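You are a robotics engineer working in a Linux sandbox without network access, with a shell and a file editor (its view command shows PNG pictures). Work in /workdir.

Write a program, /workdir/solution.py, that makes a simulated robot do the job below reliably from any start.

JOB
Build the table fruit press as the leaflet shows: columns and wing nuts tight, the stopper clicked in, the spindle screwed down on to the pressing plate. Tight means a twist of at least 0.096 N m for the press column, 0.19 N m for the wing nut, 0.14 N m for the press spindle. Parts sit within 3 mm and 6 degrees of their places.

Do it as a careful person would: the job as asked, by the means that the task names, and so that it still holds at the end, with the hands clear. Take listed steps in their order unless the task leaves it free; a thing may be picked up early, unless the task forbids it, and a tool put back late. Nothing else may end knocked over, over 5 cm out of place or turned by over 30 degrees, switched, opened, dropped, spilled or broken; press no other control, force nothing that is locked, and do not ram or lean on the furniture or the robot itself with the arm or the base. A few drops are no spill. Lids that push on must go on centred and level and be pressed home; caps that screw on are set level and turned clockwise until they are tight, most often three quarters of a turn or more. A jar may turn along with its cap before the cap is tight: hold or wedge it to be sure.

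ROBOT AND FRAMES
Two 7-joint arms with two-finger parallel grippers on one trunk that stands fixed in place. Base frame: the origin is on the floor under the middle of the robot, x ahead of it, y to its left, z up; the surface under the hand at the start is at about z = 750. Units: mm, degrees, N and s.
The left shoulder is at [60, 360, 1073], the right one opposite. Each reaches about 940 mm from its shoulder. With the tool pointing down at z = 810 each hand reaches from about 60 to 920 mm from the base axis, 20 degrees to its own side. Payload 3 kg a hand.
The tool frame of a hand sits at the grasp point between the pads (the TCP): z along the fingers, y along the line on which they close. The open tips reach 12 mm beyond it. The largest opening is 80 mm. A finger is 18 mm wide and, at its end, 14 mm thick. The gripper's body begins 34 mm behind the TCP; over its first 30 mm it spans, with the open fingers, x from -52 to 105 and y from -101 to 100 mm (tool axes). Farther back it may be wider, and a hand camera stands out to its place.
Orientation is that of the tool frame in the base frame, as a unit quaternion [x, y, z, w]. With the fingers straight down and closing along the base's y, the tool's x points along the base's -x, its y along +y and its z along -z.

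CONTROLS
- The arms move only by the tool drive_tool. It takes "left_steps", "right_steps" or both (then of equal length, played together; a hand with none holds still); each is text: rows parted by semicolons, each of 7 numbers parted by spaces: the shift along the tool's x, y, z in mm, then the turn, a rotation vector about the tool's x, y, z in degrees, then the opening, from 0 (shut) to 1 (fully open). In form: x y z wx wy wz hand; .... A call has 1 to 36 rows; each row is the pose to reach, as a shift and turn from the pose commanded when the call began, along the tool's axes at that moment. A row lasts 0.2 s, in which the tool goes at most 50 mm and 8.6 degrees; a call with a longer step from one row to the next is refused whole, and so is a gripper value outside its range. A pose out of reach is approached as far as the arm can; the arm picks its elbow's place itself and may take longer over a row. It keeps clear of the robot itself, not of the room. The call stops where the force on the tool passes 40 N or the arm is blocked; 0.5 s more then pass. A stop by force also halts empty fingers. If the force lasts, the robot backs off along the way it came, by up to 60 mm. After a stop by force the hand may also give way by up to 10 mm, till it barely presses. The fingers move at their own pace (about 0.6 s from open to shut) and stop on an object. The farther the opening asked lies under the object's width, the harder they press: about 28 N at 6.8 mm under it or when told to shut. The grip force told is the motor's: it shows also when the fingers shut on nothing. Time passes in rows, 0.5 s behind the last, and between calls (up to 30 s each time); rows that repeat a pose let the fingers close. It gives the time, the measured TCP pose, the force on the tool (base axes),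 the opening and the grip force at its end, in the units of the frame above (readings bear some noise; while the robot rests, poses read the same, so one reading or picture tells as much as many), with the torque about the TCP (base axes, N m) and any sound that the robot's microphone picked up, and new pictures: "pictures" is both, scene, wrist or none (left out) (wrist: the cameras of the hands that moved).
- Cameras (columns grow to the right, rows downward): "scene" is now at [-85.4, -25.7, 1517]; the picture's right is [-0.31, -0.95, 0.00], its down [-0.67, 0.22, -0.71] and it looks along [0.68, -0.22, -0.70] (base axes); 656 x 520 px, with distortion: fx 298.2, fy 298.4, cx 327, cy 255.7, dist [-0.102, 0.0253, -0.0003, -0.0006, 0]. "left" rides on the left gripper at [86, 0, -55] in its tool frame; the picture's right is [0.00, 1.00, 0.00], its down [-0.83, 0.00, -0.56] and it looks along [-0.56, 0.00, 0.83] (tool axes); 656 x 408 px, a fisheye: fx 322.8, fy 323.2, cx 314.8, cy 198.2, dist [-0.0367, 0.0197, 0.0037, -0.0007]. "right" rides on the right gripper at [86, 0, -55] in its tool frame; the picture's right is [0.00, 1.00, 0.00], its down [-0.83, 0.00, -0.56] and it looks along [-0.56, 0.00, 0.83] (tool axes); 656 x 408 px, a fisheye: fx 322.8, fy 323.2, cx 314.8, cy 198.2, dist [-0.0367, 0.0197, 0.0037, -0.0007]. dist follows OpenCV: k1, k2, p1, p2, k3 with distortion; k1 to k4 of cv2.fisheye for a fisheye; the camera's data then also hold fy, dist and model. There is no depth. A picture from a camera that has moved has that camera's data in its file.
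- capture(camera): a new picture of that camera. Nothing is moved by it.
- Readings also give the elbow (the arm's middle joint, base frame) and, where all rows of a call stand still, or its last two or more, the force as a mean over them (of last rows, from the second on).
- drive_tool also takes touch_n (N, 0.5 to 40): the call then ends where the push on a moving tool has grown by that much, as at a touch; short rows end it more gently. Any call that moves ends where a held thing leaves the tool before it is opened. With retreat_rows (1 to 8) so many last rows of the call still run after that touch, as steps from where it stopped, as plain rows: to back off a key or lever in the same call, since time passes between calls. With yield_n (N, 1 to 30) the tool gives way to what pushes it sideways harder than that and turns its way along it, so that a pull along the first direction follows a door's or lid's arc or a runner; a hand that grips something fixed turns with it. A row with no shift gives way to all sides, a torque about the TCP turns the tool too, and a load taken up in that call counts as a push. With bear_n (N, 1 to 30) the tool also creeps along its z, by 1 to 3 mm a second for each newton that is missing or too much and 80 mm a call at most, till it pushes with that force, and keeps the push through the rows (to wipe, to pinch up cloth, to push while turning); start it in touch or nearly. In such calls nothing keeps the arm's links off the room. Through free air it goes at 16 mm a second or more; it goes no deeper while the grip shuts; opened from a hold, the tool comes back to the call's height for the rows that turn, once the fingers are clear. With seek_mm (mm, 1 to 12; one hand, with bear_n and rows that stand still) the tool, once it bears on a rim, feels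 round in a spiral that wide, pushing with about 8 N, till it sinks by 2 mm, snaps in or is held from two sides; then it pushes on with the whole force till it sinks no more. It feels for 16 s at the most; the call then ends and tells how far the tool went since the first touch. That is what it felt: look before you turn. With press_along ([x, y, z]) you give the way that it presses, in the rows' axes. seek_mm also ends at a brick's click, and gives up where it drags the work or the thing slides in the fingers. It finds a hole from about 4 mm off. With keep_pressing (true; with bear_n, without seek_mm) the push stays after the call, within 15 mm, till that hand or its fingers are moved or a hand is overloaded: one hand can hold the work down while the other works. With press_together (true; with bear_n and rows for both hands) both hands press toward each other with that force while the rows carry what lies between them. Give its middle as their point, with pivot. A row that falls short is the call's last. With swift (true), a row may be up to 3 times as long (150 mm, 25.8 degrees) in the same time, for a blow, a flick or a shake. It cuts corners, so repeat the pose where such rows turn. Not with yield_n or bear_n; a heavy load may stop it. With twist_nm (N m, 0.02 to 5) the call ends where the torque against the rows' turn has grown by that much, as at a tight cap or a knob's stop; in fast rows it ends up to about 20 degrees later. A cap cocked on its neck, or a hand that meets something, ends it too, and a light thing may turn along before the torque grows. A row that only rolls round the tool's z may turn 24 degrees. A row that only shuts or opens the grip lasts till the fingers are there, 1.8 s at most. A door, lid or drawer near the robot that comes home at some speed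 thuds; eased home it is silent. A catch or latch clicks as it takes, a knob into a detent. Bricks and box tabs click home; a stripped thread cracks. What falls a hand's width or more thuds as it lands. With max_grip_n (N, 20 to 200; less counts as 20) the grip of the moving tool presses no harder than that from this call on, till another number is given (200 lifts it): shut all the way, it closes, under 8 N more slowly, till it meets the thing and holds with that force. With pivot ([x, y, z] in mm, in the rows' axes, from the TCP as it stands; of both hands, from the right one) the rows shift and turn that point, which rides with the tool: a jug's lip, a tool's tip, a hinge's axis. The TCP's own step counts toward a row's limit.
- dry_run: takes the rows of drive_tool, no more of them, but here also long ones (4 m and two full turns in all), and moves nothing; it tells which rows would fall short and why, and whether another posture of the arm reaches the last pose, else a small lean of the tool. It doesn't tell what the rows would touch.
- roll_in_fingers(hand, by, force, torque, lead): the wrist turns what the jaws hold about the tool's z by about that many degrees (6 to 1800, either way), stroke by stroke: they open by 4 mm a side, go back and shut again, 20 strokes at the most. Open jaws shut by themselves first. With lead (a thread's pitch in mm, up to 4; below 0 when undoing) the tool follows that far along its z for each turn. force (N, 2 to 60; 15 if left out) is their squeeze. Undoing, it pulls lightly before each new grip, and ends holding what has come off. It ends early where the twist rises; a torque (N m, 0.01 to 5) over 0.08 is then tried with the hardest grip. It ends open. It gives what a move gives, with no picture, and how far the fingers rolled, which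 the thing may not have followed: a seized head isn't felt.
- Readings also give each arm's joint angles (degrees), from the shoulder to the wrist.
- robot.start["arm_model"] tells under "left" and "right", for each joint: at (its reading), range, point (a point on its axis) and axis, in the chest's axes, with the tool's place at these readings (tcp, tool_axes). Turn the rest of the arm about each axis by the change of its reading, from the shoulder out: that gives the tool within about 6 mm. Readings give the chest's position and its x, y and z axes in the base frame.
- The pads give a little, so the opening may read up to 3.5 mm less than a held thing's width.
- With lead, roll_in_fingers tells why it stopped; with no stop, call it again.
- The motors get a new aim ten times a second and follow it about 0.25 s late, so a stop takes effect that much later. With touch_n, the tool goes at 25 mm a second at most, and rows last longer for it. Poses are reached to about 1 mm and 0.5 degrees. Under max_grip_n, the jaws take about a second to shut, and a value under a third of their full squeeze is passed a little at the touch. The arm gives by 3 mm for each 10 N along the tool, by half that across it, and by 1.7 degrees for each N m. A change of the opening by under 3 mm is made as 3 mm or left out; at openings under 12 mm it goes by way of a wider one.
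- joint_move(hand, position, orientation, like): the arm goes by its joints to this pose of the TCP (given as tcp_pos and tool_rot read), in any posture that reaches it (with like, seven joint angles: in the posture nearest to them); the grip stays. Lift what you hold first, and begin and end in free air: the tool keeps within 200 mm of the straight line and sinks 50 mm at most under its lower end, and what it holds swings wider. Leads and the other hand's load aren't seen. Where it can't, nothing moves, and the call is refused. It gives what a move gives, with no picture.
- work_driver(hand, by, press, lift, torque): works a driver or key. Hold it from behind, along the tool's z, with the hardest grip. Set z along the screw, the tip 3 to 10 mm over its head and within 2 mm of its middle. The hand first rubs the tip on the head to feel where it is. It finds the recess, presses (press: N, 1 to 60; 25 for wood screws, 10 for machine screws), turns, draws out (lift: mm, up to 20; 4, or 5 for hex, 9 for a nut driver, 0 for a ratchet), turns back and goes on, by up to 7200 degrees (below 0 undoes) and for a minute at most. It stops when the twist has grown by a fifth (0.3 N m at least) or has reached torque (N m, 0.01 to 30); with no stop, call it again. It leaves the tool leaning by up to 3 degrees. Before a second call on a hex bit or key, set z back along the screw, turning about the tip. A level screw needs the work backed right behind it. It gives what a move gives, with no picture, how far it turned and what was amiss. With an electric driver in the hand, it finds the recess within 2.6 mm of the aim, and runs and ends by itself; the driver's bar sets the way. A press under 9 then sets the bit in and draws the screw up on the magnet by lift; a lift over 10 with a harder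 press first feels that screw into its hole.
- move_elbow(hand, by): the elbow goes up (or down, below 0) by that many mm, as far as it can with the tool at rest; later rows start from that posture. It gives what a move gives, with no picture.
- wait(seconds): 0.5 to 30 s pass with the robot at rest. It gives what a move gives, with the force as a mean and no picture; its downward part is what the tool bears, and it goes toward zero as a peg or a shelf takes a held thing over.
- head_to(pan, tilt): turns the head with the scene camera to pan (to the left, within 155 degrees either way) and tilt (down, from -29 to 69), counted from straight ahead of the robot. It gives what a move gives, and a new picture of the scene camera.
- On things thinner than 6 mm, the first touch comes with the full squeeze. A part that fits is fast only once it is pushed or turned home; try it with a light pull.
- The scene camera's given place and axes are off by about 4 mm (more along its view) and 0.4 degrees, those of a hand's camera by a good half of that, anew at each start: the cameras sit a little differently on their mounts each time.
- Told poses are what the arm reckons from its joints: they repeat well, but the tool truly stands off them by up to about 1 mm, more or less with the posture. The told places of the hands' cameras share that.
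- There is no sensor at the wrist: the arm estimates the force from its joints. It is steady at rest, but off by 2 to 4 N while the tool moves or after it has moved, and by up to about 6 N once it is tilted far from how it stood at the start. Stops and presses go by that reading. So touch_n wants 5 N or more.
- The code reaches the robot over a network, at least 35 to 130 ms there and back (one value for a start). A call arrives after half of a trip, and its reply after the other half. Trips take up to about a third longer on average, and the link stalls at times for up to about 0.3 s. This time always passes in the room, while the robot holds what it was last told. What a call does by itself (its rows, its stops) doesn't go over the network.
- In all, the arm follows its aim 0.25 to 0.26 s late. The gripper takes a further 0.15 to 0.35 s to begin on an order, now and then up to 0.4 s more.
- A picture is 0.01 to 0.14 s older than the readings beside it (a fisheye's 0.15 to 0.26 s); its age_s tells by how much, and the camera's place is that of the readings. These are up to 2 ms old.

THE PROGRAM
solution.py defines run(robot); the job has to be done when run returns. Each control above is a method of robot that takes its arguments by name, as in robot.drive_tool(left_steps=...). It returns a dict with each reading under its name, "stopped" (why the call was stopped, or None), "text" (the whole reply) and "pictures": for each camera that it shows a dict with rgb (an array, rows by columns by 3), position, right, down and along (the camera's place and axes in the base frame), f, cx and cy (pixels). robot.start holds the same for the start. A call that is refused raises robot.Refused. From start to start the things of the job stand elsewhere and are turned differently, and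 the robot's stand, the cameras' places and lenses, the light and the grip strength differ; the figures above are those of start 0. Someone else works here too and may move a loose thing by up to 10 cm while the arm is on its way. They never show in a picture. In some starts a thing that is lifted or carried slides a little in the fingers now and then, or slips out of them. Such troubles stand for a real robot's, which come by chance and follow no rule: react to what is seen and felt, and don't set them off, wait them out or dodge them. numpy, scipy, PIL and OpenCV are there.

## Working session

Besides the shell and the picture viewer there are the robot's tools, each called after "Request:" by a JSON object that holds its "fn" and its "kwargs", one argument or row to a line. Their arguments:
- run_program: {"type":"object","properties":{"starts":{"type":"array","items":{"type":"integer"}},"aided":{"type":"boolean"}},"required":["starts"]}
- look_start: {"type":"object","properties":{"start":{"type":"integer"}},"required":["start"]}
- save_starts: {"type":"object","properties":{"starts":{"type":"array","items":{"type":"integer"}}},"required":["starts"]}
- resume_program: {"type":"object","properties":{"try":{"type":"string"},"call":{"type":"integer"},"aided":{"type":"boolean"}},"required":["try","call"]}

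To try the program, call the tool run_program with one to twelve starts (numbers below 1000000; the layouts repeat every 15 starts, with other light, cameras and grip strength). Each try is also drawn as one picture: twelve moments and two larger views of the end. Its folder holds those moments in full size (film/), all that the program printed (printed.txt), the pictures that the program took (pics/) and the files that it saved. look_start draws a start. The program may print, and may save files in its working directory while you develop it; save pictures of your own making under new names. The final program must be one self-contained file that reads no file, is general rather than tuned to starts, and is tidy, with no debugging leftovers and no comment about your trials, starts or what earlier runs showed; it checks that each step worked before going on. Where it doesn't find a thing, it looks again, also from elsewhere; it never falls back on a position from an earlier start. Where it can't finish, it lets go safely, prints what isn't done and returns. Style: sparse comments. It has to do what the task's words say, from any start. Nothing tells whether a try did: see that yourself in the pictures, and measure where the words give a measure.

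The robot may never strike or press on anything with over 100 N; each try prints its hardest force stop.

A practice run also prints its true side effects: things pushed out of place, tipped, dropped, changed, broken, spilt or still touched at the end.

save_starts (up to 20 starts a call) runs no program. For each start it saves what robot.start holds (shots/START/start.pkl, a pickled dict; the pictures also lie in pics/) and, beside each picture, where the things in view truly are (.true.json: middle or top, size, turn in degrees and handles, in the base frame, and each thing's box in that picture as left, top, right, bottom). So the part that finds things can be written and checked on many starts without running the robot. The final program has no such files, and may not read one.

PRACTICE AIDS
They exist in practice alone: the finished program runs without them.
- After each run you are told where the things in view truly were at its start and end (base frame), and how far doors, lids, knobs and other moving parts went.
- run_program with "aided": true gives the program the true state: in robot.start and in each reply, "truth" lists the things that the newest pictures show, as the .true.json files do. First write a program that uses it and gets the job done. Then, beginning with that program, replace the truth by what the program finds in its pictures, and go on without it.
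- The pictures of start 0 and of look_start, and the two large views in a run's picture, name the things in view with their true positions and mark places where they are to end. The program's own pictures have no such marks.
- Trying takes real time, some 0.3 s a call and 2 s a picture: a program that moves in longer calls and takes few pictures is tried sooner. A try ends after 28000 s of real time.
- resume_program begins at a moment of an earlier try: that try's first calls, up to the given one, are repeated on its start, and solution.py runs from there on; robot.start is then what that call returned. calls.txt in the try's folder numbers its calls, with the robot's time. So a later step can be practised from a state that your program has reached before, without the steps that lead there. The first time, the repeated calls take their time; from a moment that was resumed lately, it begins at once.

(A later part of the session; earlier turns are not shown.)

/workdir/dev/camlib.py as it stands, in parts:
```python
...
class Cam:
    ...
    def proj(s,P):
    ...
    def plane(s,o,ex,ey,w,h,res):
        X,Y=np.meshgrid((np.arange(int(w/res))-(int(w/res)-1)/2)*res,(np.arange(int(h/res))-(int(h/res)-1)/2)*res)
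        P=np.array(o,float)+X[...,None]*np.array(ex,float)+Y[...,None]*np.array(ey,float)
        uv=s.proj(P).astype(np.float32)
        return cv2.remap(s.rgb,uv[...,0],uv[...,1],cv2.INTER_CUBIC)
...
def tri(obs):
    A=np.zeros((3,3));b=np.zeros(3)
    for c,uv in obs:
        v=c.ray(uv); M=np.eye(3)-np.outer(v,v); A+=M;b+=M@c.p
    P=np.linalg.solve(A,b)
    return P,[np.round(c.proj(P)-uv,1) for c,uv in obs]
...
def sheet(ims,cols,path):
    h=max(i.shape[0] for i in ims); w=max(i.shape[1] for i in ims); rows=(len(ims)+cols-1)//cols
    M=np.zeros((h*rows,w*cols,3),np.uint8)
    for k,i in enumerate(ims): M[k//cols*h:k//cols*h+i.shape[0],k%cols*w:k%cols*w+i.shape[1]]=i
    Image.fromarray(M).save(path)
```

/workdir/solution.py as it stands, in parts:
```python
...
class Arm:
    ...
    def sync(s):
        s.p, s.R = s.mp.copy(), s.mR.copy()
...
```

```bash
cd /workdir/dev; cat >> camlib.py <<'EOF'
from scipy.spatial.transform import Rotation as Rot
CAL0={'right':[0.56,-2.51,-0.72,-0.16,0.42,-0.12],'left':[-2.77,0.63,5.42,-0.62,-0.53,0.2]}
def cam0(f):
    c=Cam(f); x=np.array(CAL0['left' if 'left' in f else 'right'])
    c.p=c.p+c.R@x[:3]; c.R=c.R@Rot.from_rotvec(x[3:],degrees=True).as_matrix(); return c
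def ruled(c,o,ex,ey,w,h,res,step=5,gain=1.2):
    im=np.clip(c.plane(o,ex,ey,w,h,res)*gain,0,255).astype(np.uint8); H,W=im.shape[:2]
    for a in range(-int(w/2)//step*step,int(w/2)+1,step):
        for b in range(-int(h/2)//step*step,int(h/2)+1,step):
            u,v=int(round(a/res+(W-1)/2)),int(round(b/res+(H-1)/2))
            if a%(2*step)==0 and b%(2*step)==0: cv2.circle(im,(u,v),2 if a==0 and b==0 else 1,(0,255,255) if a and b else (255,0,255),-1)
        if a%(2*step)==0: cv2.putText(im,str(a),(u-8,12),0,.38,(0,255,255))
    for b in range(-int(h/2)//step*step,int(h/2)+1,step):
        if b%(2*step)==0: cv2.putText(im,str(b),(2,int(b/res+H/2)+4),0,.38,(0,255,255))
    return im
EOF
python3 -c "
from camlib import *
P='../runs/003_start0/pics/%s_right.png'
U=lambda a:np.array([np.cos(np.radians(a)),np.sin(np.radians(a)),0])
ims=[]
ims.append(ruled(cam0(P%'029'),[513,-365,770.5],U(-148),U(122),60,60,.14))
ims.append(ruled(cam0(P%'044'),[703,-573,772],U(-90),U(180),60,60,.14))
ims.append(ruled(cam0(P%'046'),[703,-573,772],U(-90),[0,0,-1],60,60,.14))
ims.append(ruled(cam0(P%'047'),[703,-573,772],U(0),[0,0,-1],60,60,.14))
sheet(ims,4,'../v.png')
ims=[]
ims.append(ruled(cam0(P%'037'),[515,-572,770],U(-42),U(-132),120,120,.2))
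ims.append(ruled(cam0(P%'039'),[515,-572,770],U(-42),U(-132),120,120,.2))
ims.append(ruled(cam0(P%'040'),[515,-572,770],U(-42),U(-132),120,120,.2))
sheet(ims,3,'../v2.png')
"

```

```text
(no output)
```

View /workdir/v.png

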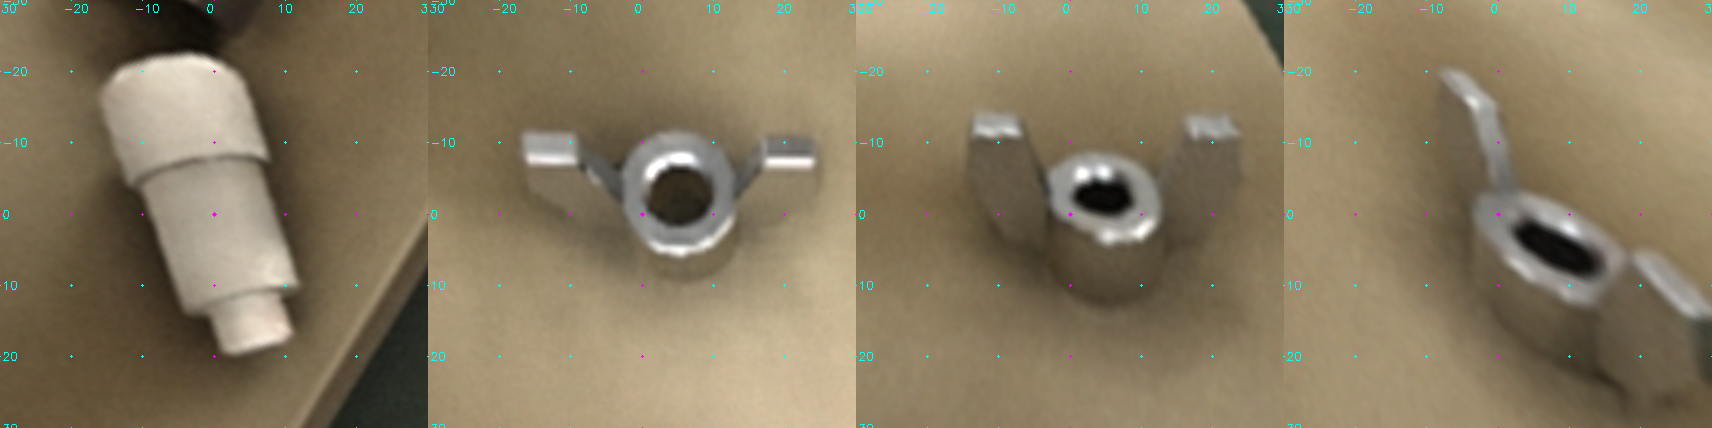

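View /workdir/v2.png

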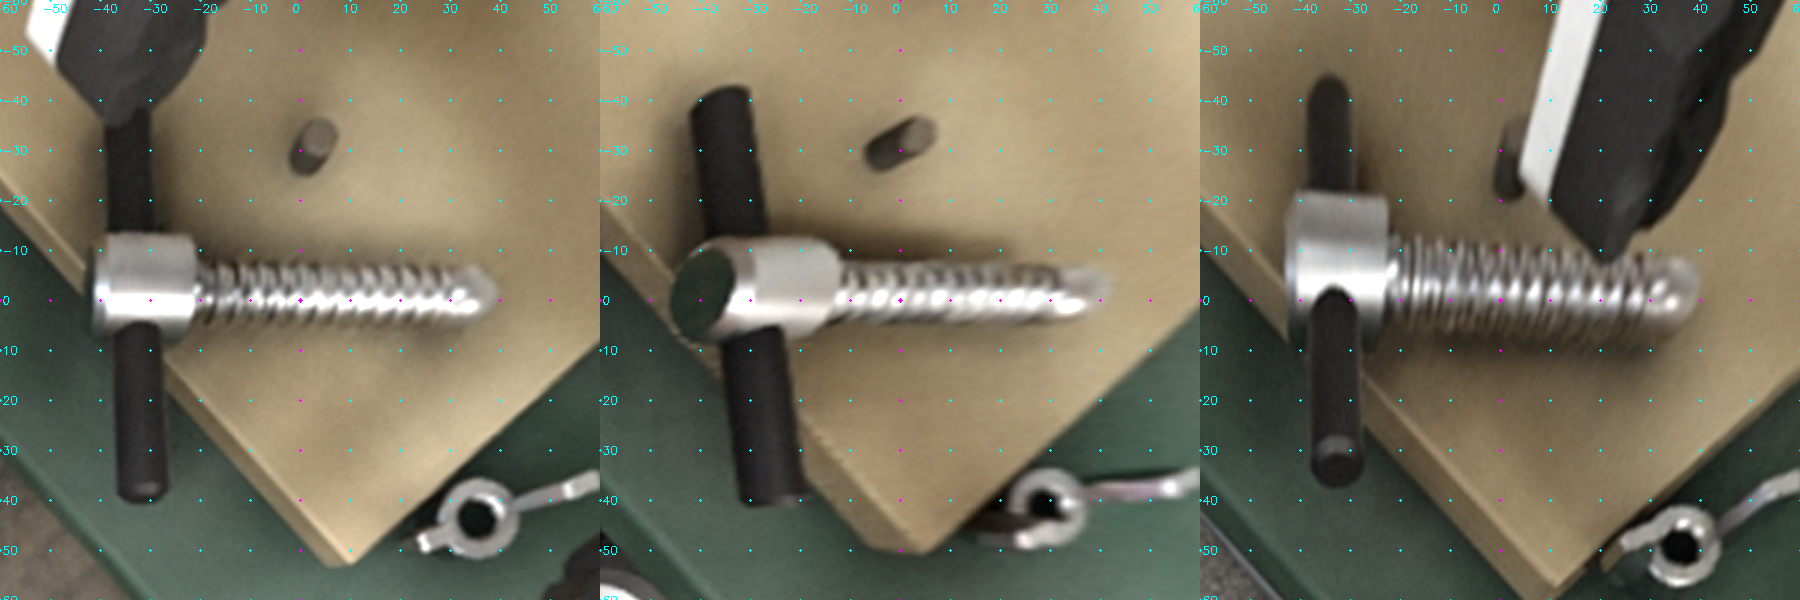

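```bash
cd /workdir/dev; python3 -c "
from camlib import *
P='../runs/003_start0/pics/%s_right.png'
Q='../runs/004_start0/pics/%s_right.png'
U=lambda a:np.array([np.cos(np.radians(a)),np.sin(np.radians(a)),0])
Z=[0,0,-1]
ims=[]
ims.append(ruled(cam0(P%'017'),[630,-315,802],U(-30),Z,60,60,.16))
ims.append(ruled(cam0(P%'021'),[630,-105,802],U(-150),Z,60,60,.16))
ims.append(ruled(cam0(P%'011'),[560,-210,790],U(-90),U(180),60,60,.16,gain=1.6))
ims.append(ruled(cam0(P%'021'),[560,-210,790],U(-90),U(180),60,60,.16,gain=1.6))
ims.append(ruled(cam0(P%'025'),[780,-210,794],U(-90),U(180),60,60,.16))
ims.append(ruled(cam0(P%'029'),[540,-400,778],U(-90),U(180),60,60,.16,gain=1.5))
ims.append(ruled(cam0(P%'033'),[540,-400,778],U(-90),U(180),60,60,.16,gain=1.5))
ims.append(ruled(cam0(P%'044'),[615,-510,792],U(-90),U(180),60,60,.16,gain=1.5))
ims.append(ruled(cam0(P%'047'),[615,-510,792],U(-90),U(180),60,60,.16,gain=1.5))
ims.append(ruled(cam0(P%'051'),[615,-400,870],U(-90),Z,60,60,.16))
sheet(ims,5,'../v.png')
"

```

```text
(no output)
```

View /workdir/v.png

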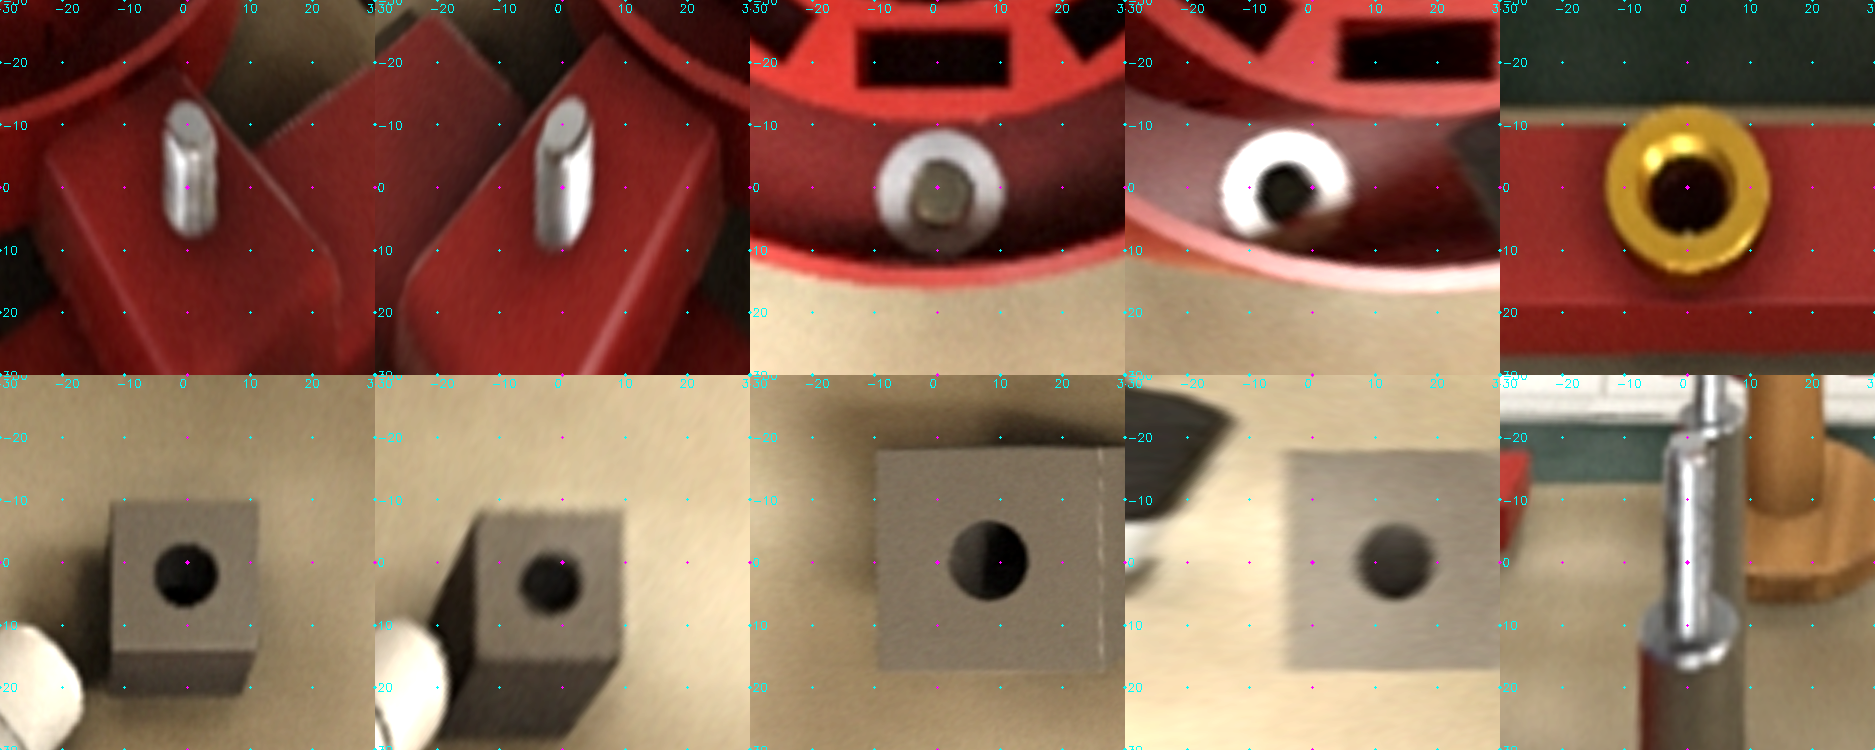

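```bash
cd /workdir/dev; python3 -c "
from camlib import *
np.set_printoptions(suppress=True,precision=2)
P='../runs/003_start0/pics/%s_right.png'
def T(*obs):
    o=[(cam0(P%n),p) for n,p in obs]; return tri([(c,c.proj(np.array(p,float))) for c,p in o])
print('drain',T(('011',[560-.7,-210-.5,790]),('021',[560-.5,-210+4.2,790])))
print('stopper holder',T(('029',[540-2,-400+.2,778]),('033',[540-3.4,-400+2,778])))
print('spindle holder',T(('044',[615+.3,-510-8.3,792]),('047',[615+.2,-510-13.3,792])))
def vert(n,xy,ex,a,b,z0):
    c=cam0(P%n); p=np.array([*xy,z0-b])+a*np.array(ex); v=p-c.p; t=np.dot(np.array(xy)-c.p[:2],v[:2])/np.dot(v[:2],v[:2]); return c.p+t*v
U=lambda a:np.array([np.cos(np.radians(a)),np.sin(np.radians(a)),0])
print('stud top',vert('017',[630,-315],U(-30),.7,-10.3,802),vert('021',[630,-105],U(-150),.5,-10.3,802))
print('col', vert('051',[615,-400],U(-90),0,-19.5,870), vert('051',[615,-400],U(-90),0,11.3,870))
ims=[]
Z=[0,0,-1]
ims.append(ruled(cam0(P%'055'),[792,-420,812],U(-20),Z,120,130,.22))
ims.append(ruled(cam0(P%'055'),[615,-400,825],U(0),Z,120,150,.25))
Lp='../runs/003_start0/pics/%s_left.png'
ims.append(ruled(cam0(Lp%'059'),[763,124,781],U(-43),U(-133),170,130,.25,gain=1.5))
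sheet(ims,3,'../v.png')
"

```

```text
drain (array([ 559.31, -210.26,  786.24]), [array([0. , 0.2]), array([-0.2, -0.1])])
stopper holder (array([ 540.39, -400.25,  775.01]), [array([0.1, 0.1]), array([-0.1, -0.1])])
spindle holder (array([ 614.94, -516.  ,  788.59]), [array([-0.1,  0.6]), array([ 0.5, -0. ])])
stud top [ 630.51 -315.46  812.44] [ 629.72 -105.37  812.06]
col [ 615.  -400.   889.5] [ 615.  -400.   858.7]
```

View /workdir/v.png

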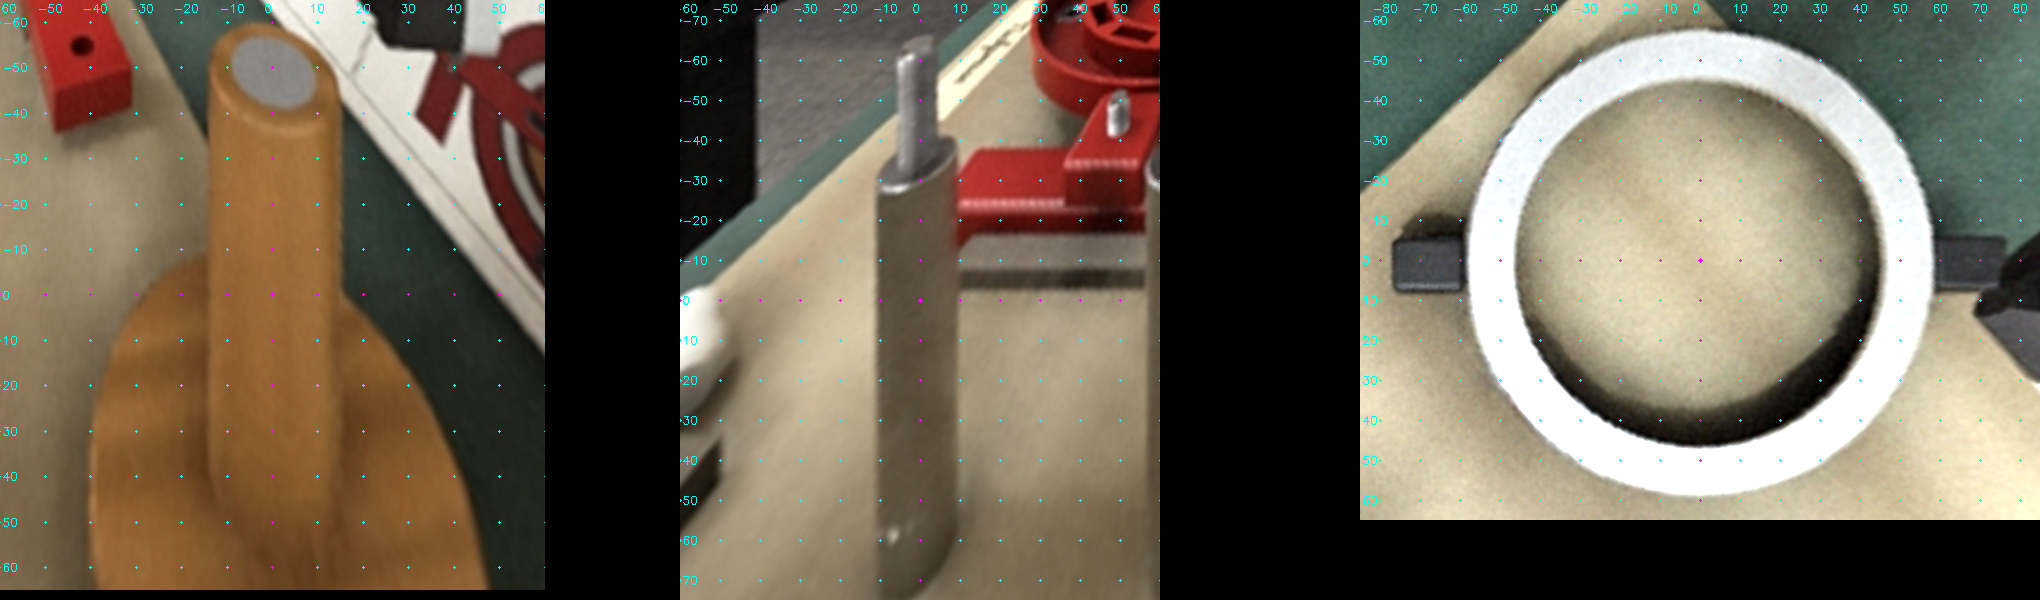

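```bash
cd /workdir
cat > dev/lib0.py <<'EOF'
import numpy as np, cv2, pickle
from scipy.spatial.transform import Rotation as Rot
np.set_printoptions(suppress=True,precision=2,linewidth=200)
def rot(axis, deg):
    a = np.array(axis, float)
    return Rot.from_rotvec(a / np.linalg.norm(a) * np.radians(deg)).as_matrix()
DOWN = np.diag([-1.0, 1.0, -1.0])
def down(yaw=0, pitch=0):
    return rot([0,0,1], yaw) @ rot([0,1,0], -pitch) @ DOWN
class Arm:
    def __init__(s, robot, side):
        s.robot, s.side = robot, side
        s.take(robot.start); s.g = min(s.gap/80,1) if robot.start[side+'_gripper_force']<5 else 0
    def take(s, r):
        s.r = r
        s.p = np.array(r[s.side+'_tcp_pos']); s.R = Rot.from_quat(r[s.side+'_tool_rot']).as_matrix()
        s.gap = r[s.side+'_finger_gap']; s.F = np.array(r[s.side+'_ft_force']); s.T=np.array(r[s.side+'_ft_torque'])
        s.q = r[s.side+'_joint angles']; return r
    def show(s,tag=''):
        std=('time','left_','right_','chest','head pan','left joints','right joints')
        ex=[l for l in s.r['text'].split('\n') if not l.startswith(std)]
        w=Rot.from_matrix(s.R@DOWN.T).as_rotvec(degrees=True)
        print(tag,'t',s.r['time'],s.p,w,'gap',s.gap,s.r[s.side+'_gripper_force'],'F',s.F,'T',s.T,'q7',s.q[6],ex)
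    def rows(s, rows, **kw):
        s.g=rows[-1][6]
        return s.take(s.robot.drive_tool(**{s.side+'_steps': ';'.join(' '.join('%.3f'%v for v in x) for x in rows)}, **kw))
    def go(s, p=None, R=None, g=None, step=40, turn=8, hold=0, fine=False, **kw):
        p = s.p if p is None else np.array(p, float); R = s.R if R is None else R
        g = s.g if g is None else g
        while True:
            d = s.R.T @ (p - s.p); w = Rot.from_matrix(s.R.T @ R).as_rotvec(degrees=True)
            n = max(1, int(np.ceil(np.linalg.norm(d)/step)), int(np.ceil(np.linalg.norm(w)/turn)))
            m = min(n, 35-hold)
            rows = [[*(d*k/n), *(w*k/n), g] for k in range(1, m+1)]
            if m == n: rows += [rows[-1]]*(hold+fine)
            r = s.rows(rows, **kw)
            if r['stopped']: s.show('STOP'); return r
            if m == n: break
        if fine and np.linalg.norm(p-s.p)>.25: return s.go(p,R,hold=1,**kw)
        return r
    def by(s,d,**kw): return s.go(s.p+d,**kw)
    def grip(s,mm,**kw): return s.rows([[0,0,0,0,0,0,mm/80]]*2,**kw)
    def call(s,name,**kw): return s.take(getattr(s.robot,name)(hand=s.side,**kw))
def look(A, target, dist, pitch=0, yaw=0):
    Rm = down(yaw, pitch); al = Rm @ np.array([-0.563,0,0.8265])
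    return A.go(np.array(target)-al*dist-Rm@[86,0,-55.], Rm, hold=3, pictures='wrist')
def truth(r,*names):
    for t in r.get('truth',[]):
        if any(n in t['name'] for n in names): print('   ',{k:v for k,v in t.items() if k!='box'})
EOF
cat dev/lib0.py > solution.py; cat >> solution.py <<'EOF'
def run(robot):
    L, R = Arm(robot,'left'), Arm(robot,'right')
    r=look(R,[520,-600,765],150,-10); print(type(r['truth'])); truth(r,'nut','spind','base')
    R.go([530,-500,950],down(0))
    for col,st in (([615,-400],[630,-315]),):
        R.go([*col,920],down(0),g=.45,fine=True); R.go([*col,859],fine=True); R.show('at col')
        R.grip(0,pictures='wrist'); R.show('grip')
        R.go([*col,925],step=15,hold=2,pictures='wrist'); R.show('lifted'); truth(R.r,'column')
        R.go([*st,925],fine=True); R.go([*st,913],fine=True,pictures='wrist'); R.show('over')
        R.go([*st,890],step=2,touch_n=6,pictures='wrist'); R.show('touch'); truth(R.r,'column')
        R.call('roll_in_fingers',by=360,force=20,torque=0.15,lead=1.25); R.show('roll')
        R.call('roll_in_fingers',by=1800,force=20,torque=0.15,lead=1.25); R.show('roll')
        r=robot.capture(camera='right'); truth(r,'column')
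EOF
```

```text
(no output)
```

Request:
{"fn": "run_program", "kwargs": {
  "starts": [0],
  "aided": true
}}

```text
start 0: the program ran to its end; ended at 107 s after 16 calls; force stops 0; side effects: none; picture: runs/005_start0/film.png
truly, at the start (base frame, mm): basket slat middle [552.0, 162.0, 808.0], turned 0.0 degrees; basket slat middle [552.0, 116.0, 808.0], turned 0.0 degrees; basket slat middle [552.0, 70.0, 808.0], turned 0.0 degrees; basket slat middle [552.0, 24.0, 808.0], turned 0.0 degrees; basket slat middle [552.0, -22.0, 808.0], turned 0.0 degrees; basket slat middle [608.0, 162.0, 808.0], turned 0.0 degrees; basket slat middle [608.0, 116.0, 808.0], turned 0.0 degrees; basket slat middle [608.0, 70.0, 808.0], turned 0.0 degrees; basket slat middle [608.0, 24.0, 808.0], turned 0.0 degrees; basket slat middle [608.0, -22.0, 808.0], turned 0.0 degrees; basket hoop middle [763.0, 124.0, 771.0], turned -133.0 degrees; pressing plate middle [792.0, -420.0, 811.0], turned -8.0 degrees; cross bar middle [780.0, -210.0, 783.0], turned -90.0 degrees; drain stopper middle [513.0, -365.0, 770.0], turned -148.0 degrees; press column middle [615.0, -400.0, 825.0], turned -90.0 degrees; press column middle [680.0, -400.0, 825.0], turned -90.0 degrees
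truly, at the end (base frame, mm): basket slat middle [552.0, 162.0, 808.0], turned 0.0 degrees; basket slat middle [552.0, 116.0, 808.0], turned 0.0 degrees; basket slat middle [552.0, 70.0, 808.0], turned 0.0 degrees; basket slat middle [552.0, 24.0, 808.0], turned 0.0 degrees; basket slat middle [552.0, -22.0, 808.0], turned 0.0 degrees; basket slat middle [608.0, 162.0, 808.0], turned 0.0 degrees; basket slat middle [608.0, 116.0, 808.0], turned 0.0 degrees; basket slat middle [608.0, 70.0, 808.0], turned 0.0 degrees; basket slat middle [608.0, 24.0, 808.0], turned 0.0 degrees; basket slat middle [608.0, -22.0, 808.0], turned 0.0 degrees; basket hoop middle [763.0, 124.0, 771.0], turned -133.0 degrees; pressing plate middle [792.0, -420.0, 811.0], turned -8.0 degrees; cross bar middle [780.0, -210.0, 783.0], turned -90.0 degrees; drain stopper middle [513.0, -365.0, 770.0], turned -148.0 degrees; press column middle [630.0, -315.0, 862.0], turned -90.0 degrees; press column middle [680.0, -400.0, 825.0], turned -90.0 degrees
<class 'list'>
at col t 11.0 [ 614.6 -400.2  859.3] [-0.34  0.11  0.  ] gap 35.6 0.2 F [1.  0.1 0.4] T [0.1  0.21 0.03] q7 -5.0 []
grip t 12.4 [ 614.6 -400.2  858.7] [-0.34  0.11  0.  ] gap 15.7 28.0 F [2.1 0.4 0.3] T [0.06 0.26 0.05] q7 -4.9 []
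lifted t 14.5 [ 615.3 -400.9  924.7] [-0.34  0.11  0.  ] gap 15.7 27.9 F [ 0.9  0.3 -1.1] T [0.22 0.08 0.16] q7 -4.6 []
    {'name': 'press column', 'centre': [616.0, -401.0, 892.0], 'size': [16.0, 16.0, 127.0], 'yaw': -90.0, 'tilt': 1, 'foot_top_z': [828.0, 955.0]}
    {'name': 'press column', 'centre': [680.0, -400.0, 825.0], 'size': [16.0, 16.0, 127.0], 'yaw': -90.0, 'tilt': 0, 'foot_top_z': [762.0, 889.0]}
over t 19.1 [ 629.5 -315.6  912.4] [-0.34  0.11  0.  ] gap 15.7 27.7 F [ 1.2  1.8 -1.6] T [0.1  0.27 0.1 ] q7 4.8 []
STOP t 21.5 [ 629.6 -314.5  898.6] [-0.34  0.11  0.  ] gap 15.7 27.9 F [ 0.8  0.7 -2.5] T [0.23 0.11 0.14] q7 4.9 ["stopped in row 9 (right hand): the force on the tool changed by as much as was asked; the commanded pose now lies on the row's line, as far along as the tool got"]
touch t 21.5 [ 629.6 -314.5  898.6] [-0.34  0.11  0.  ] gap 15.7 27.9 F [ 0.8  0.7 -2.5] T [0.23 0.11 0.14] q7 4.9 ["stopped in row 9 (right hand): the force on the tool changed by as much as was asked; the commanded pose now lies on the row's line, as far along as the tool got"]
    {'name': 'press column', 'centre': [630.0, -315.0, 865.0], 'size': [16.0, 16.0, 127.0], 'yaw': -90.0, 'tilt': 0, 'foot_top_z': [802.0, 929.0]}
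    {'name': 'press column', 'centre': [680.0, -400.0, 825.0], 'size': [16.0, 16.0, 127.0], 'yaw': -90.0, 'tilt': 0, 'foot_top_z': [762.0, 889.0]}
roll t 49.3 [ 630.7 -314.5  897.3] [-0.11  0.34 -0.11] gap 25.7 0.1 F [0.  0.9 0.3] T [-0.03  0.05  0.02] q7 4.9 ['fingers rolled: 360.0', 'strokes: 4']
roll t 106.7 [ 629.9 -315.1  895.6] [-0.23  0.59 44.52] gap 25.4 0.0 F [1.8 1.4 0.1] T [ 0.06  0.29 -0.01] q7 -37.0 ['fingers rolled: 721.0', 'strokes: 7', 'stopped: the twist at the wrist rose to the torque asked for']
    {'name': 'press column', 'centre': [630.0, -315.0, 862.0], 'size': [16.0, 16.0, 127.0], 'yaw': -90.0, 'tilt': 0, 'foot_top_z': [798.0, 925.0]}
    {'name': 'press column', 'centre': [680.0, -400.0, 825.0], 'size': [16.0, 16.0, 127.0], 'yaw': -90.0, 'tilt': 0, 'foot_top_z': [762.0, 889.0]}
```

```bash
cd /workdir; cat dev/lib0.py > solution.py; cat >> solution.py <<'EOF'
def run(robot):
    L, R = Arm(robot,'left'), Arm(robot,'right')
    cp,cR=R.p.copy(),R.R.copy()
    def mv(p,Rm=None,hold=0,step=40,tag=''):
        nonlocal cp,cR
        p=np.array(p,float); Rm=cR if Rm is None else Rm
        d=cR.T@(p-cp); w=Rot.from_matrix(cR.T@Rm).as_rotvec(degrees=True)
        n=max(1,int(np.ceil(np.linalg.norm(d)/step)),int(np.ceil(np.linalg.norm(w)/8)))
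        rows=[[*(d*k/n),*(w*k/n),1] for k in range(1,n+1)]; rows+=[rows[-1]]*hold
        R.rows(rows); print(tag,np.round(p-cp,1),hold,'err',R.p-p,Rot.from_matrix(R.R@Rm.T).as_rotvec(degrees=True),'F',R.F,R.r['time']); cp,cR=p,Rm
    mv([630,-210,960],down(0))
    for h in (0,1,3,10): mv(cp,hold=h)
    for d in ([.5,0,0],[.5,0,0],[.5,0,0],[-.5,0,0],[-.5,0,0],[-.5,0,0],[0,.5,0],[0,.5,0],[0,-.5,0],[0,-.5,0],[0,0,-.5],[0,0,-.5],[0,0,-.5],[0,0,-10],[0,0,-10],[0,0,10],[10,0,0],[-10,0,0],[0,10,0],[0,-10,0]):
        mv(cp+d,hold=2,step=5)
    for yaw in (90,-90,0):
        mv([600,50,960],down(yaw),hold=2); mv([600,50,920],hold=2,step=10); mv([600,50,960],hold=0)
        mv([630,-210,960],down(yaw/2),hold=2); mv([630,-210,920],hold=2,step=10); mv([630,-210,960],hold=0)
    mv([630,-210,960],down(0,45),hold=2); mv([630,-210,920],hold=2,step=10)
    mv([630,-210,960],down(0,-45),hold=2); mv([630,-210,920],hold=2,step=10)
    mv([630,-210,960],down(0),hold=2)
EOF
```

```text
(no output)
```

Request:
{"fn": "run_program", "kwargs": {
  "starts": [0]
}}

```text
start 0: the program ran to its end; ended at 80 s after 48 calls; force stops 0; side effects: none; picture: runs/006_start0/film.png
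truly, at the start (base frame, mm): basket slat middle [552.0, 162.0, 808.0], turned 0.0 degrees; basket slat middle [552.0, 116.0, 808.0], turned 0.0 degrees; basket slat middle [552.0, 70.0, 808.0], turned 0.0 degrees; basket slat middle [552.0, 24.0, 808.0], turned 0.0 degrees; basket slat middle [552.0, -22.0, 808.0], turned 0.0 degrees; basket slat middle [608.0, 162.0, 808.0], turned 0.0 degrees; basket slat middle [608.0, 116.0, 808.0], turned 0.0 degrees; basket slat middle [608.0, 70.0, 808.0], turned 0.0 degrees; basket slat middle [608.0, 24.0, 808.0], turned 0.0 degrees; basket slat middle [608.0, -22.0, 808.0], turned 0.0 degrees; basket hoop middle [763.0, 124.0, 771.0], turned -133.0 degrees; pressing plate middle [792.0, -420.0, 811.0], turned -8.0 degrees; cross bar middle [780.0, -210.0, 783.0], turned -90.0 degrees; drain stopper middle [513.0, -365.0, 770.0], turned -148.0 degrees; press column middle [615.0, -400.0, 825.0], turned -90.0 degrees; press column middle [680.0, -400.0, 825.0], turned -90.0 degrees
truly, at the end (base frame, mm): basket slat middle [552.0, 162.0, 808.0], turned 0.0 degrees; basket slat middle [552.0, 116.0, 808.0], turned 0.0 degrees; basket slat middle [552.0, 70.0, 808.0], turned 0.0 degrees; basket slat middle [552.0, 24.0, 808.0], turned 0.0 degrees; basket slat middle [552.0, -22.0, 808.0], turned 0.0 degrees; basket slat middle [608.0, 162.0, 808.0], turned 0.0 degrees; basket slat middle [608.0, 116.0, 808.0], turned 0.0 degrees; basket slat middle [608.0, 70.0, 808.0], turned 0.0 degrees; basket slat middle [608.0, 24.0, 808.0], turned 0.0 degrees; basket slat middle [608.0, -22.0, 808.0], turned 0.0 degrees; basket hoop middle [763.0, 124.0, 771.0], turned -133.0 degrees; pressing plate middle [792.0, -420.0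, 811.0], turned -8.0 degrees; cross bar middle [780.0, -210.0, 783.0], turned -90.0 degrees; drain stopper middle [513.0, -365.0, 770.0], turned -148.0 degrees; press column middle [615.0, -400.0, 825.0], turned -90.0 degrees; press column middle [680.0, -400.0, 825.0], turned -90.0 degrees
-0.3 -0.5 -0.2] [ 0.   -0.11  0.11] F [0.  1.1 2.2] 27.1
 [ 0.  0. 10.] 2 err [-0.2 -0.5  0.2] [ 0.   -0.11  0.11] F [-0.1  1.3  0.6] 28.5
 [10.  0.  0.] 2 err [-0.1 -0.9 -0.5] [ 0.   -0.11  0.11] F [-0.1  0.4  0.2] 30.0
 [-10.   0.   0.] 2 err [ 0.  -0.1  0.2] [ 0.   -0.11  0.11] F [0.8 1.4 0.2] 31.4
 [ 0. 10.  0.] 2 err [-0.3  0.1 -0.2] [ 0.   -0.11  0.11] F [ 0.8  0.3 -0.1] 32.8
 [  0. -10.   0.] 2 err [ 0.1 -0.3  0.2] [ 0.   -0.11  0.11] F [ 1.7 -0.1  0.4] 34.3
 [-30.  260.   11.5] 2 err [  3.2 -34.1  -2.1] [ -0.16   0.   -11.7 ] F [0.4 0.  0.4] 37.1
 [  0.   0. -40.] 2 err [  4.  -34.5  -1.6] [ -0.16   0.   -11.77] F [1.6 0.6 1.1] 38.9
 [ 0.  0. 40.] 0 err [  4.5 -34.4  -2. ] [ -0.16   0.   -11.93] F [ 0.7  0.7 -0.7] 39.8
 [  30. -260.    0.] 2 err [-49.9 -35.   -1.5] [  0.09  -0.21 -11.65] F [1.5 1.7 1.5] 42.2
 [  0.   0. -40.] 2 err [-49.9 -34.5  -1.5] [  0.04  -0.11 -11.65] F [-0.1 -0.4  1.2] 44.3
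 [ 0.  0. 40.] 0 err [-49.4 -35.2  -2. ] [  0.04  -0.11 -11.65] F [ 0.3 -0.1  1.5] 45.2
 [-30. 260.   0.] 2 err [  3.5 -34.3  -1.3] [ -0.08   0.08 -12.02] F [1.  0.2 0. ] 49.7
 [  0.   0. -40.] 2 err [  4. -34.  -2.] [ -0.08   0.08 -12.02] F [0.8 0.7 1.6] 51.5
 [ 0.  0. 40.] 0 err [  3.5 -34.2  -2.2] [ -0.16   0.16 -11.93] F [2.1 0.8 0.3] 52.4
 [  30. -260.    0.] 2 err [-49.8 -34.7  -2.1] [ -0.06   0.15 -11.87] F [2.7 0.7 1.2] 54.8
 [  0.   0. -40.] 2 err [-49.7 -34.9  -1.8] [ -0.06   0.15 -11.87] F [0.7 1.  1.8] 56.7
 [ 0.  0. 40.] 0 err [-50.3 -34.5  -1.8] [ -0.06   0.15 -11.87] F [ 0.4  0.6 -0.9] 57.5
 [-30. 260.   0.] 2 err [  3.7 -34.   -2. ] [ -0.11   0.23 -11.82] F [1.2 0.2 0.7] 59.9
 [  0.   0. -40.] 2 err [  4.  -34.1  -1.8] [ -0.11   0.23 -11.82] F [ 1.7  0.2 -0.3] 61.8
 [ 0.  0. 40.] 0 err [  3.9 -33.9  -1.9] [ -0.11   0.11 -11.82] F [1.2 0.8 0. ] 62.6
 [  30. -260.    0.] 2 err [-50.1 -35.   -2.2] [ -0.11   0.23 -11.93] F [0.1 0.6 0.2] 65.0
 [  0.   0. -40.] 2 err [-50.2 -34.8  -1.6] [ -0.11   0.11 -11.82] F [ 0.9 -0.1  1.2] 66.9
 [ 0.  0. 40.] 0 err [-50.5 -34.5  -1.2] [ -0.11   0.11 -11.82] F [ 0.5 -0.3 -0.4] 67.7
 [0. 0. 0.] 2 err [-50.  -35.   -1.9] [  0.1   -0.04 -11.64] F [-1.2 -2.  -0.7] 70.3
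 [  0.   0. -40.] 2 err [-50.3 -34.8  -1.6] [  0.14  -0.04 -11.74] F [ 0.2 -3.1 -0.7] 72.2
 [ 0.  0. 40.] 2 err [-50.5 -34.8  -1.4] [  0.13  -0.22 -11.98] F [0.4 0.3 1.4] 75.6
 [  0.   0. -40.] 2 err [-50.3 -35.1  -1.7] [  0.13  -0.22 -11.98] F [0.6 0.4 3.4] 77.5
 [ 0.  0. 40.] 2 err [-49.6 -34.5  -1.8] [ -0.23   0.11 -11.82] F [0.7 0.8 0.1] 79.7
```

```bash
cd /workdir; cat $(ls -d runs/* | tail -1)/printed.txt | head -22
```

```text
 [ 92.8 134.1 -84.3] 0 err [-0.3  0.5 -0.5] [-0.11  0.    0.11] F [-0.5 -0.3  0.1] 1.6
 [0. 0. 0.] 0 err [-0.4  0.2 -0.5] [ 0.   -0.11  0.11] F [-0.8 -0.4 -0.2] 2.5
 [0. 0. 0.] 1 err [-0.5  0.2 -0.4] [ 0.   -0.11  0.11] F [-0.6 -0.5 -0.4] 3.5
 [0. 0. 0.] 3 err [-0.5  0.2 -0.4] [ 0.   -0.11  0.11] F [-0.6 -0.5 -0.4] 5.0
 [0. 0. 0.] 10 err [-0.5  0.2 -0.5] [ 0.   -0.11  0.11] F [-0.7 -0.5 -0.5] 7.8
 [0.5 0.  0. ] 2 err [ 0.1 -0.2 -0.3] [ 0.   -0.11  0.11] F [-0.8 -1.  -0.4] 9.1
 [0.5 0.  0. ] 2 err [-0.4 -0.1 -0.2] [ 0.   -0.11  0.11] F [-0.6 -1.  -0.4] 10.5
 [0.5 0.  0. ] 2 err [ 0.2 -0.4 -0.5] [ 0.   -0.11  0.11] F [-0.8 -0.6  0.1] 11.7
 [-0.5  0.   0. ] 2 err [-0.4  0.  -0.3] [ 0.   -0.11  0.11] F [-0.5 -0.5 -0.3] 13.0
 [-0.5  0.   0. ] 2 err [ 0.1 -0.1 -0.4] [ 0.   -0.11  0.11] F [-0.6 -0.4 -0.5] 14.2
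 [-0.5  0.   0. ] 2 err [-0.5  0.1 -0.3] [ 0.   -0.11  0.11] F [-0.5 -0.1  0. ] 15.5
 [0.  0.5 0. ] 2 err [-0.4 -0.5 -0.4] [ 0.   -0.11  0.11] F [-0.5 -0.3 -0.1] 16.7
 [0.  0.5 0. ] 2 err [-0.4 -1.  -0.4] [ 0.   -0.11  0.11] F [-0.6 -0.2 -0.1] 17.9
 [ 0.  -0.5  0. ] 2 err [-0.4 -0.5 -0.4] [ 0.   -0.11  0.11] F [-0.5 -0.1 -0.3] 19.2
 [ 0.  -0.5  0. ] 2 err [-0.4  0.  -0.4] [ 0.   -0.11  0.11] F [-0.5 -0.1 -0.2] 20.5
 [ 0.   0.  -0.5] 2 err [-0.4  0.   0.1] [ 0.   -0.11  0.11] F [-0.5 -0.1  0. ] 21.7
 [ 0.   0.  -0.5] 2 err [-0.3  0.2 -0.6] [ 0.   -0.11  0.11] F [0.5 0.2 0.4] 23.0
 [ 0.   0.  -0.5] 2 err [-0.3  0.2 -0.1] [ 0.   -0.11  0.11] F [0.3 0.3 0.3] 24.2
 [  0.   0. -10.] 2 err [-0.3  0.1 -0.1] [ 0.   -0.11  0.11] F [-0.3  0.7  1.1] 25.6
 [  0.   0. -10.] 2 err [-0.3 -0.5 -0.2] [ 0.   -0.11  0.11] F [0.  1.1 2.2] 27.1
 [ 0.  0. 10.] 2 err [-0.2 -0.5  0.2] [ 0.   -0.11  0.11] F [-0.1  1.3  0.6] 28.5
 [10.  0.  0.] 2 err [-0.1 -0.9 -0.5] [ 0.   -0.11  0.11] F [-0.1  0.4  0.2] 30.0
```

```bash
cd /workdir
python3 - <<'EOF'
s=open('dev/lib0.py').read()
a=s.index("    def go("); b=s.index("    def by(")
s=s[:a]+'''    def sync(s): s.cp,s.cR=s.p.copy(),s.R.copy()
    def go(s, p=None, R=None, g=None, step=40, turn=8, hold=0, fine=False, **kw):
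        if not hasattr(s,'cp'): s.sync()
        p = s.cp if p is None else np.array(p, float); R = s.cR if R is None else R
        g = s.g if g is None else g
        while True:
            d = s.cR.T @ (p - s.cp); w = Rot.from_matrix(s.cR.T @ R).as_rotvec(degrees=True)
            n = max(1, int(np.ceil(np.linalg.norm(d)/step)), int(np.ceil(np.linalg.norm(w)/turn)))
            m = min(n, 35-hold)
            rows = [[*(d*k/n), *(w*k/n), g] for k in range(1, m+1)]
            if m == n: rows += [rows[-1]]*(hold+fine)
            r = s.rows(rows, **kw)
            s.cp=s.cp+s.cR@d*m/n; s.cR=s.cR@Rot.from_rotvec(w*m/n,degrees=True).as_matrix()
            if r['stopped'] or np.linalg.norm(s.cp-s.p)>4: s.show('STOP'); s.sync(); return r
            if m == n: break
        for k in range(3 if fine else 0):
            e=p-s.p
            if np.linalg.norm(e[:2])<.35: break
            r=s.go(s.cp+e*.7,hold=1,**kw)
        return r
    def bear(s,n,rows=5,**kw):
        r=s.rows([[0,0,0,0,0,0,s.g]]*rows,bear_n=n,press_along=list(s.R.T@[0,0,-1.]),**kw); s.sync(); return r
'''+s[b:]
s=s.replace("def by(s,d,**kw): return s.go(s.p+d,**kw)","def by(s,d,**kw): return s.go(s.cp+d,**kw)")
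s=s.replace("def call(s,name,**kw): return s.take(getattr(s.robot,name)(hand=s.side,**kw))","def call(s,name,**kw):\n        r=s.take(getattr(s.robot,name)(hand=s.side,**kw)); s.sync(); s.g=s.gap/80; return r")
s=s.replace("s.g = min(s.gap/80,1) if robot.start[side+'_gripper_force']<5 else 0","s.sync(); s.g = min(s.gap/80,1) if robot.start[side+'_gripper_force']<5 else 0")
s+='''U=lambda a:np.array([np.cos(np.radians(a)),np.sin(np.radians(a)),0])
Z=np.array([0,0,1.])
'''
open('dev/lib0.py','w').write(s)
EOF
cat dev/lib0.py > solution.py; cat >> solution.py <<'EOF'
def run(robot):
    L, R = Arm(robot,'left'), Arm(robot,'right')
    L.go([450,450,1100])
    c=np.array([513.3,-365.8,770.7])
    R.go(c+80*Z,down(-37),g=.45); R.go([*c[:2],775.5],step=20,fine=True); R.grip(0,pictures='wrist'); R.show('grip')
    R.by(60*Z,step=20); R.go([520,-270,850],down(70)); R.go(None,down(180),hold=2,pictures='wrist'); truth(R.r,'stopper')
    R.go([520,-270,776],step=20,hold=1); R.grip(32); R.by(60*Z,pictures='wrist'); truth(R.r,'stopper')
    Rm=down(180,-45); s=U(0)
    p=np.array([520,-270,778.])-s*8
    R.go(p-Rm[:,2]*70,Rm,hold=2,pictures='wrist'); R.go(p,step=15,fine=True); R.show('at'); R.grip(0,pictures='wrist'); R.show('grip');truth(R.r,'stopper')
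    R.by(100*Z,step=20,hold=2,pictures='wrist'); truth(R.r,'stopper')
    R.go(None,down(90,0)); R.go(None,down(0,45),hold=2,pictures='wrist'); R.show('up'); truth(R.r,'stopper')
    t=[t for t in R.r['truth'] if 'stopper' in t['name']][0]
    off=np.array(t['centre'])-R.p; print(off)
    tgt=np.array([559.5,-210,786+19.5])-off
    R.go(tgt+30*Z); R.go(tgt+5*Z,step=10,fine=True,pictures='wrist'); truth(R.r,'stopper')
    R.go(tgt-12*Z,step=2,touch_n=5,pictures='wrist'); truth(R.r,'stopper')
    R.bear(15,seek_mm=3,pictures='wrist'); R.show('seek'); truth(R.r,'stopper')
    R.bear(28,rows=10,pictures='wrist'); R.show('bear'); truth(R.r,'stopper')
    R.grip(32); R.go(R.cp-R.cR[:,2]*60,pictures='wrist'); truth(R.r,'stopper')
EOF
```

```text
(no output)
```

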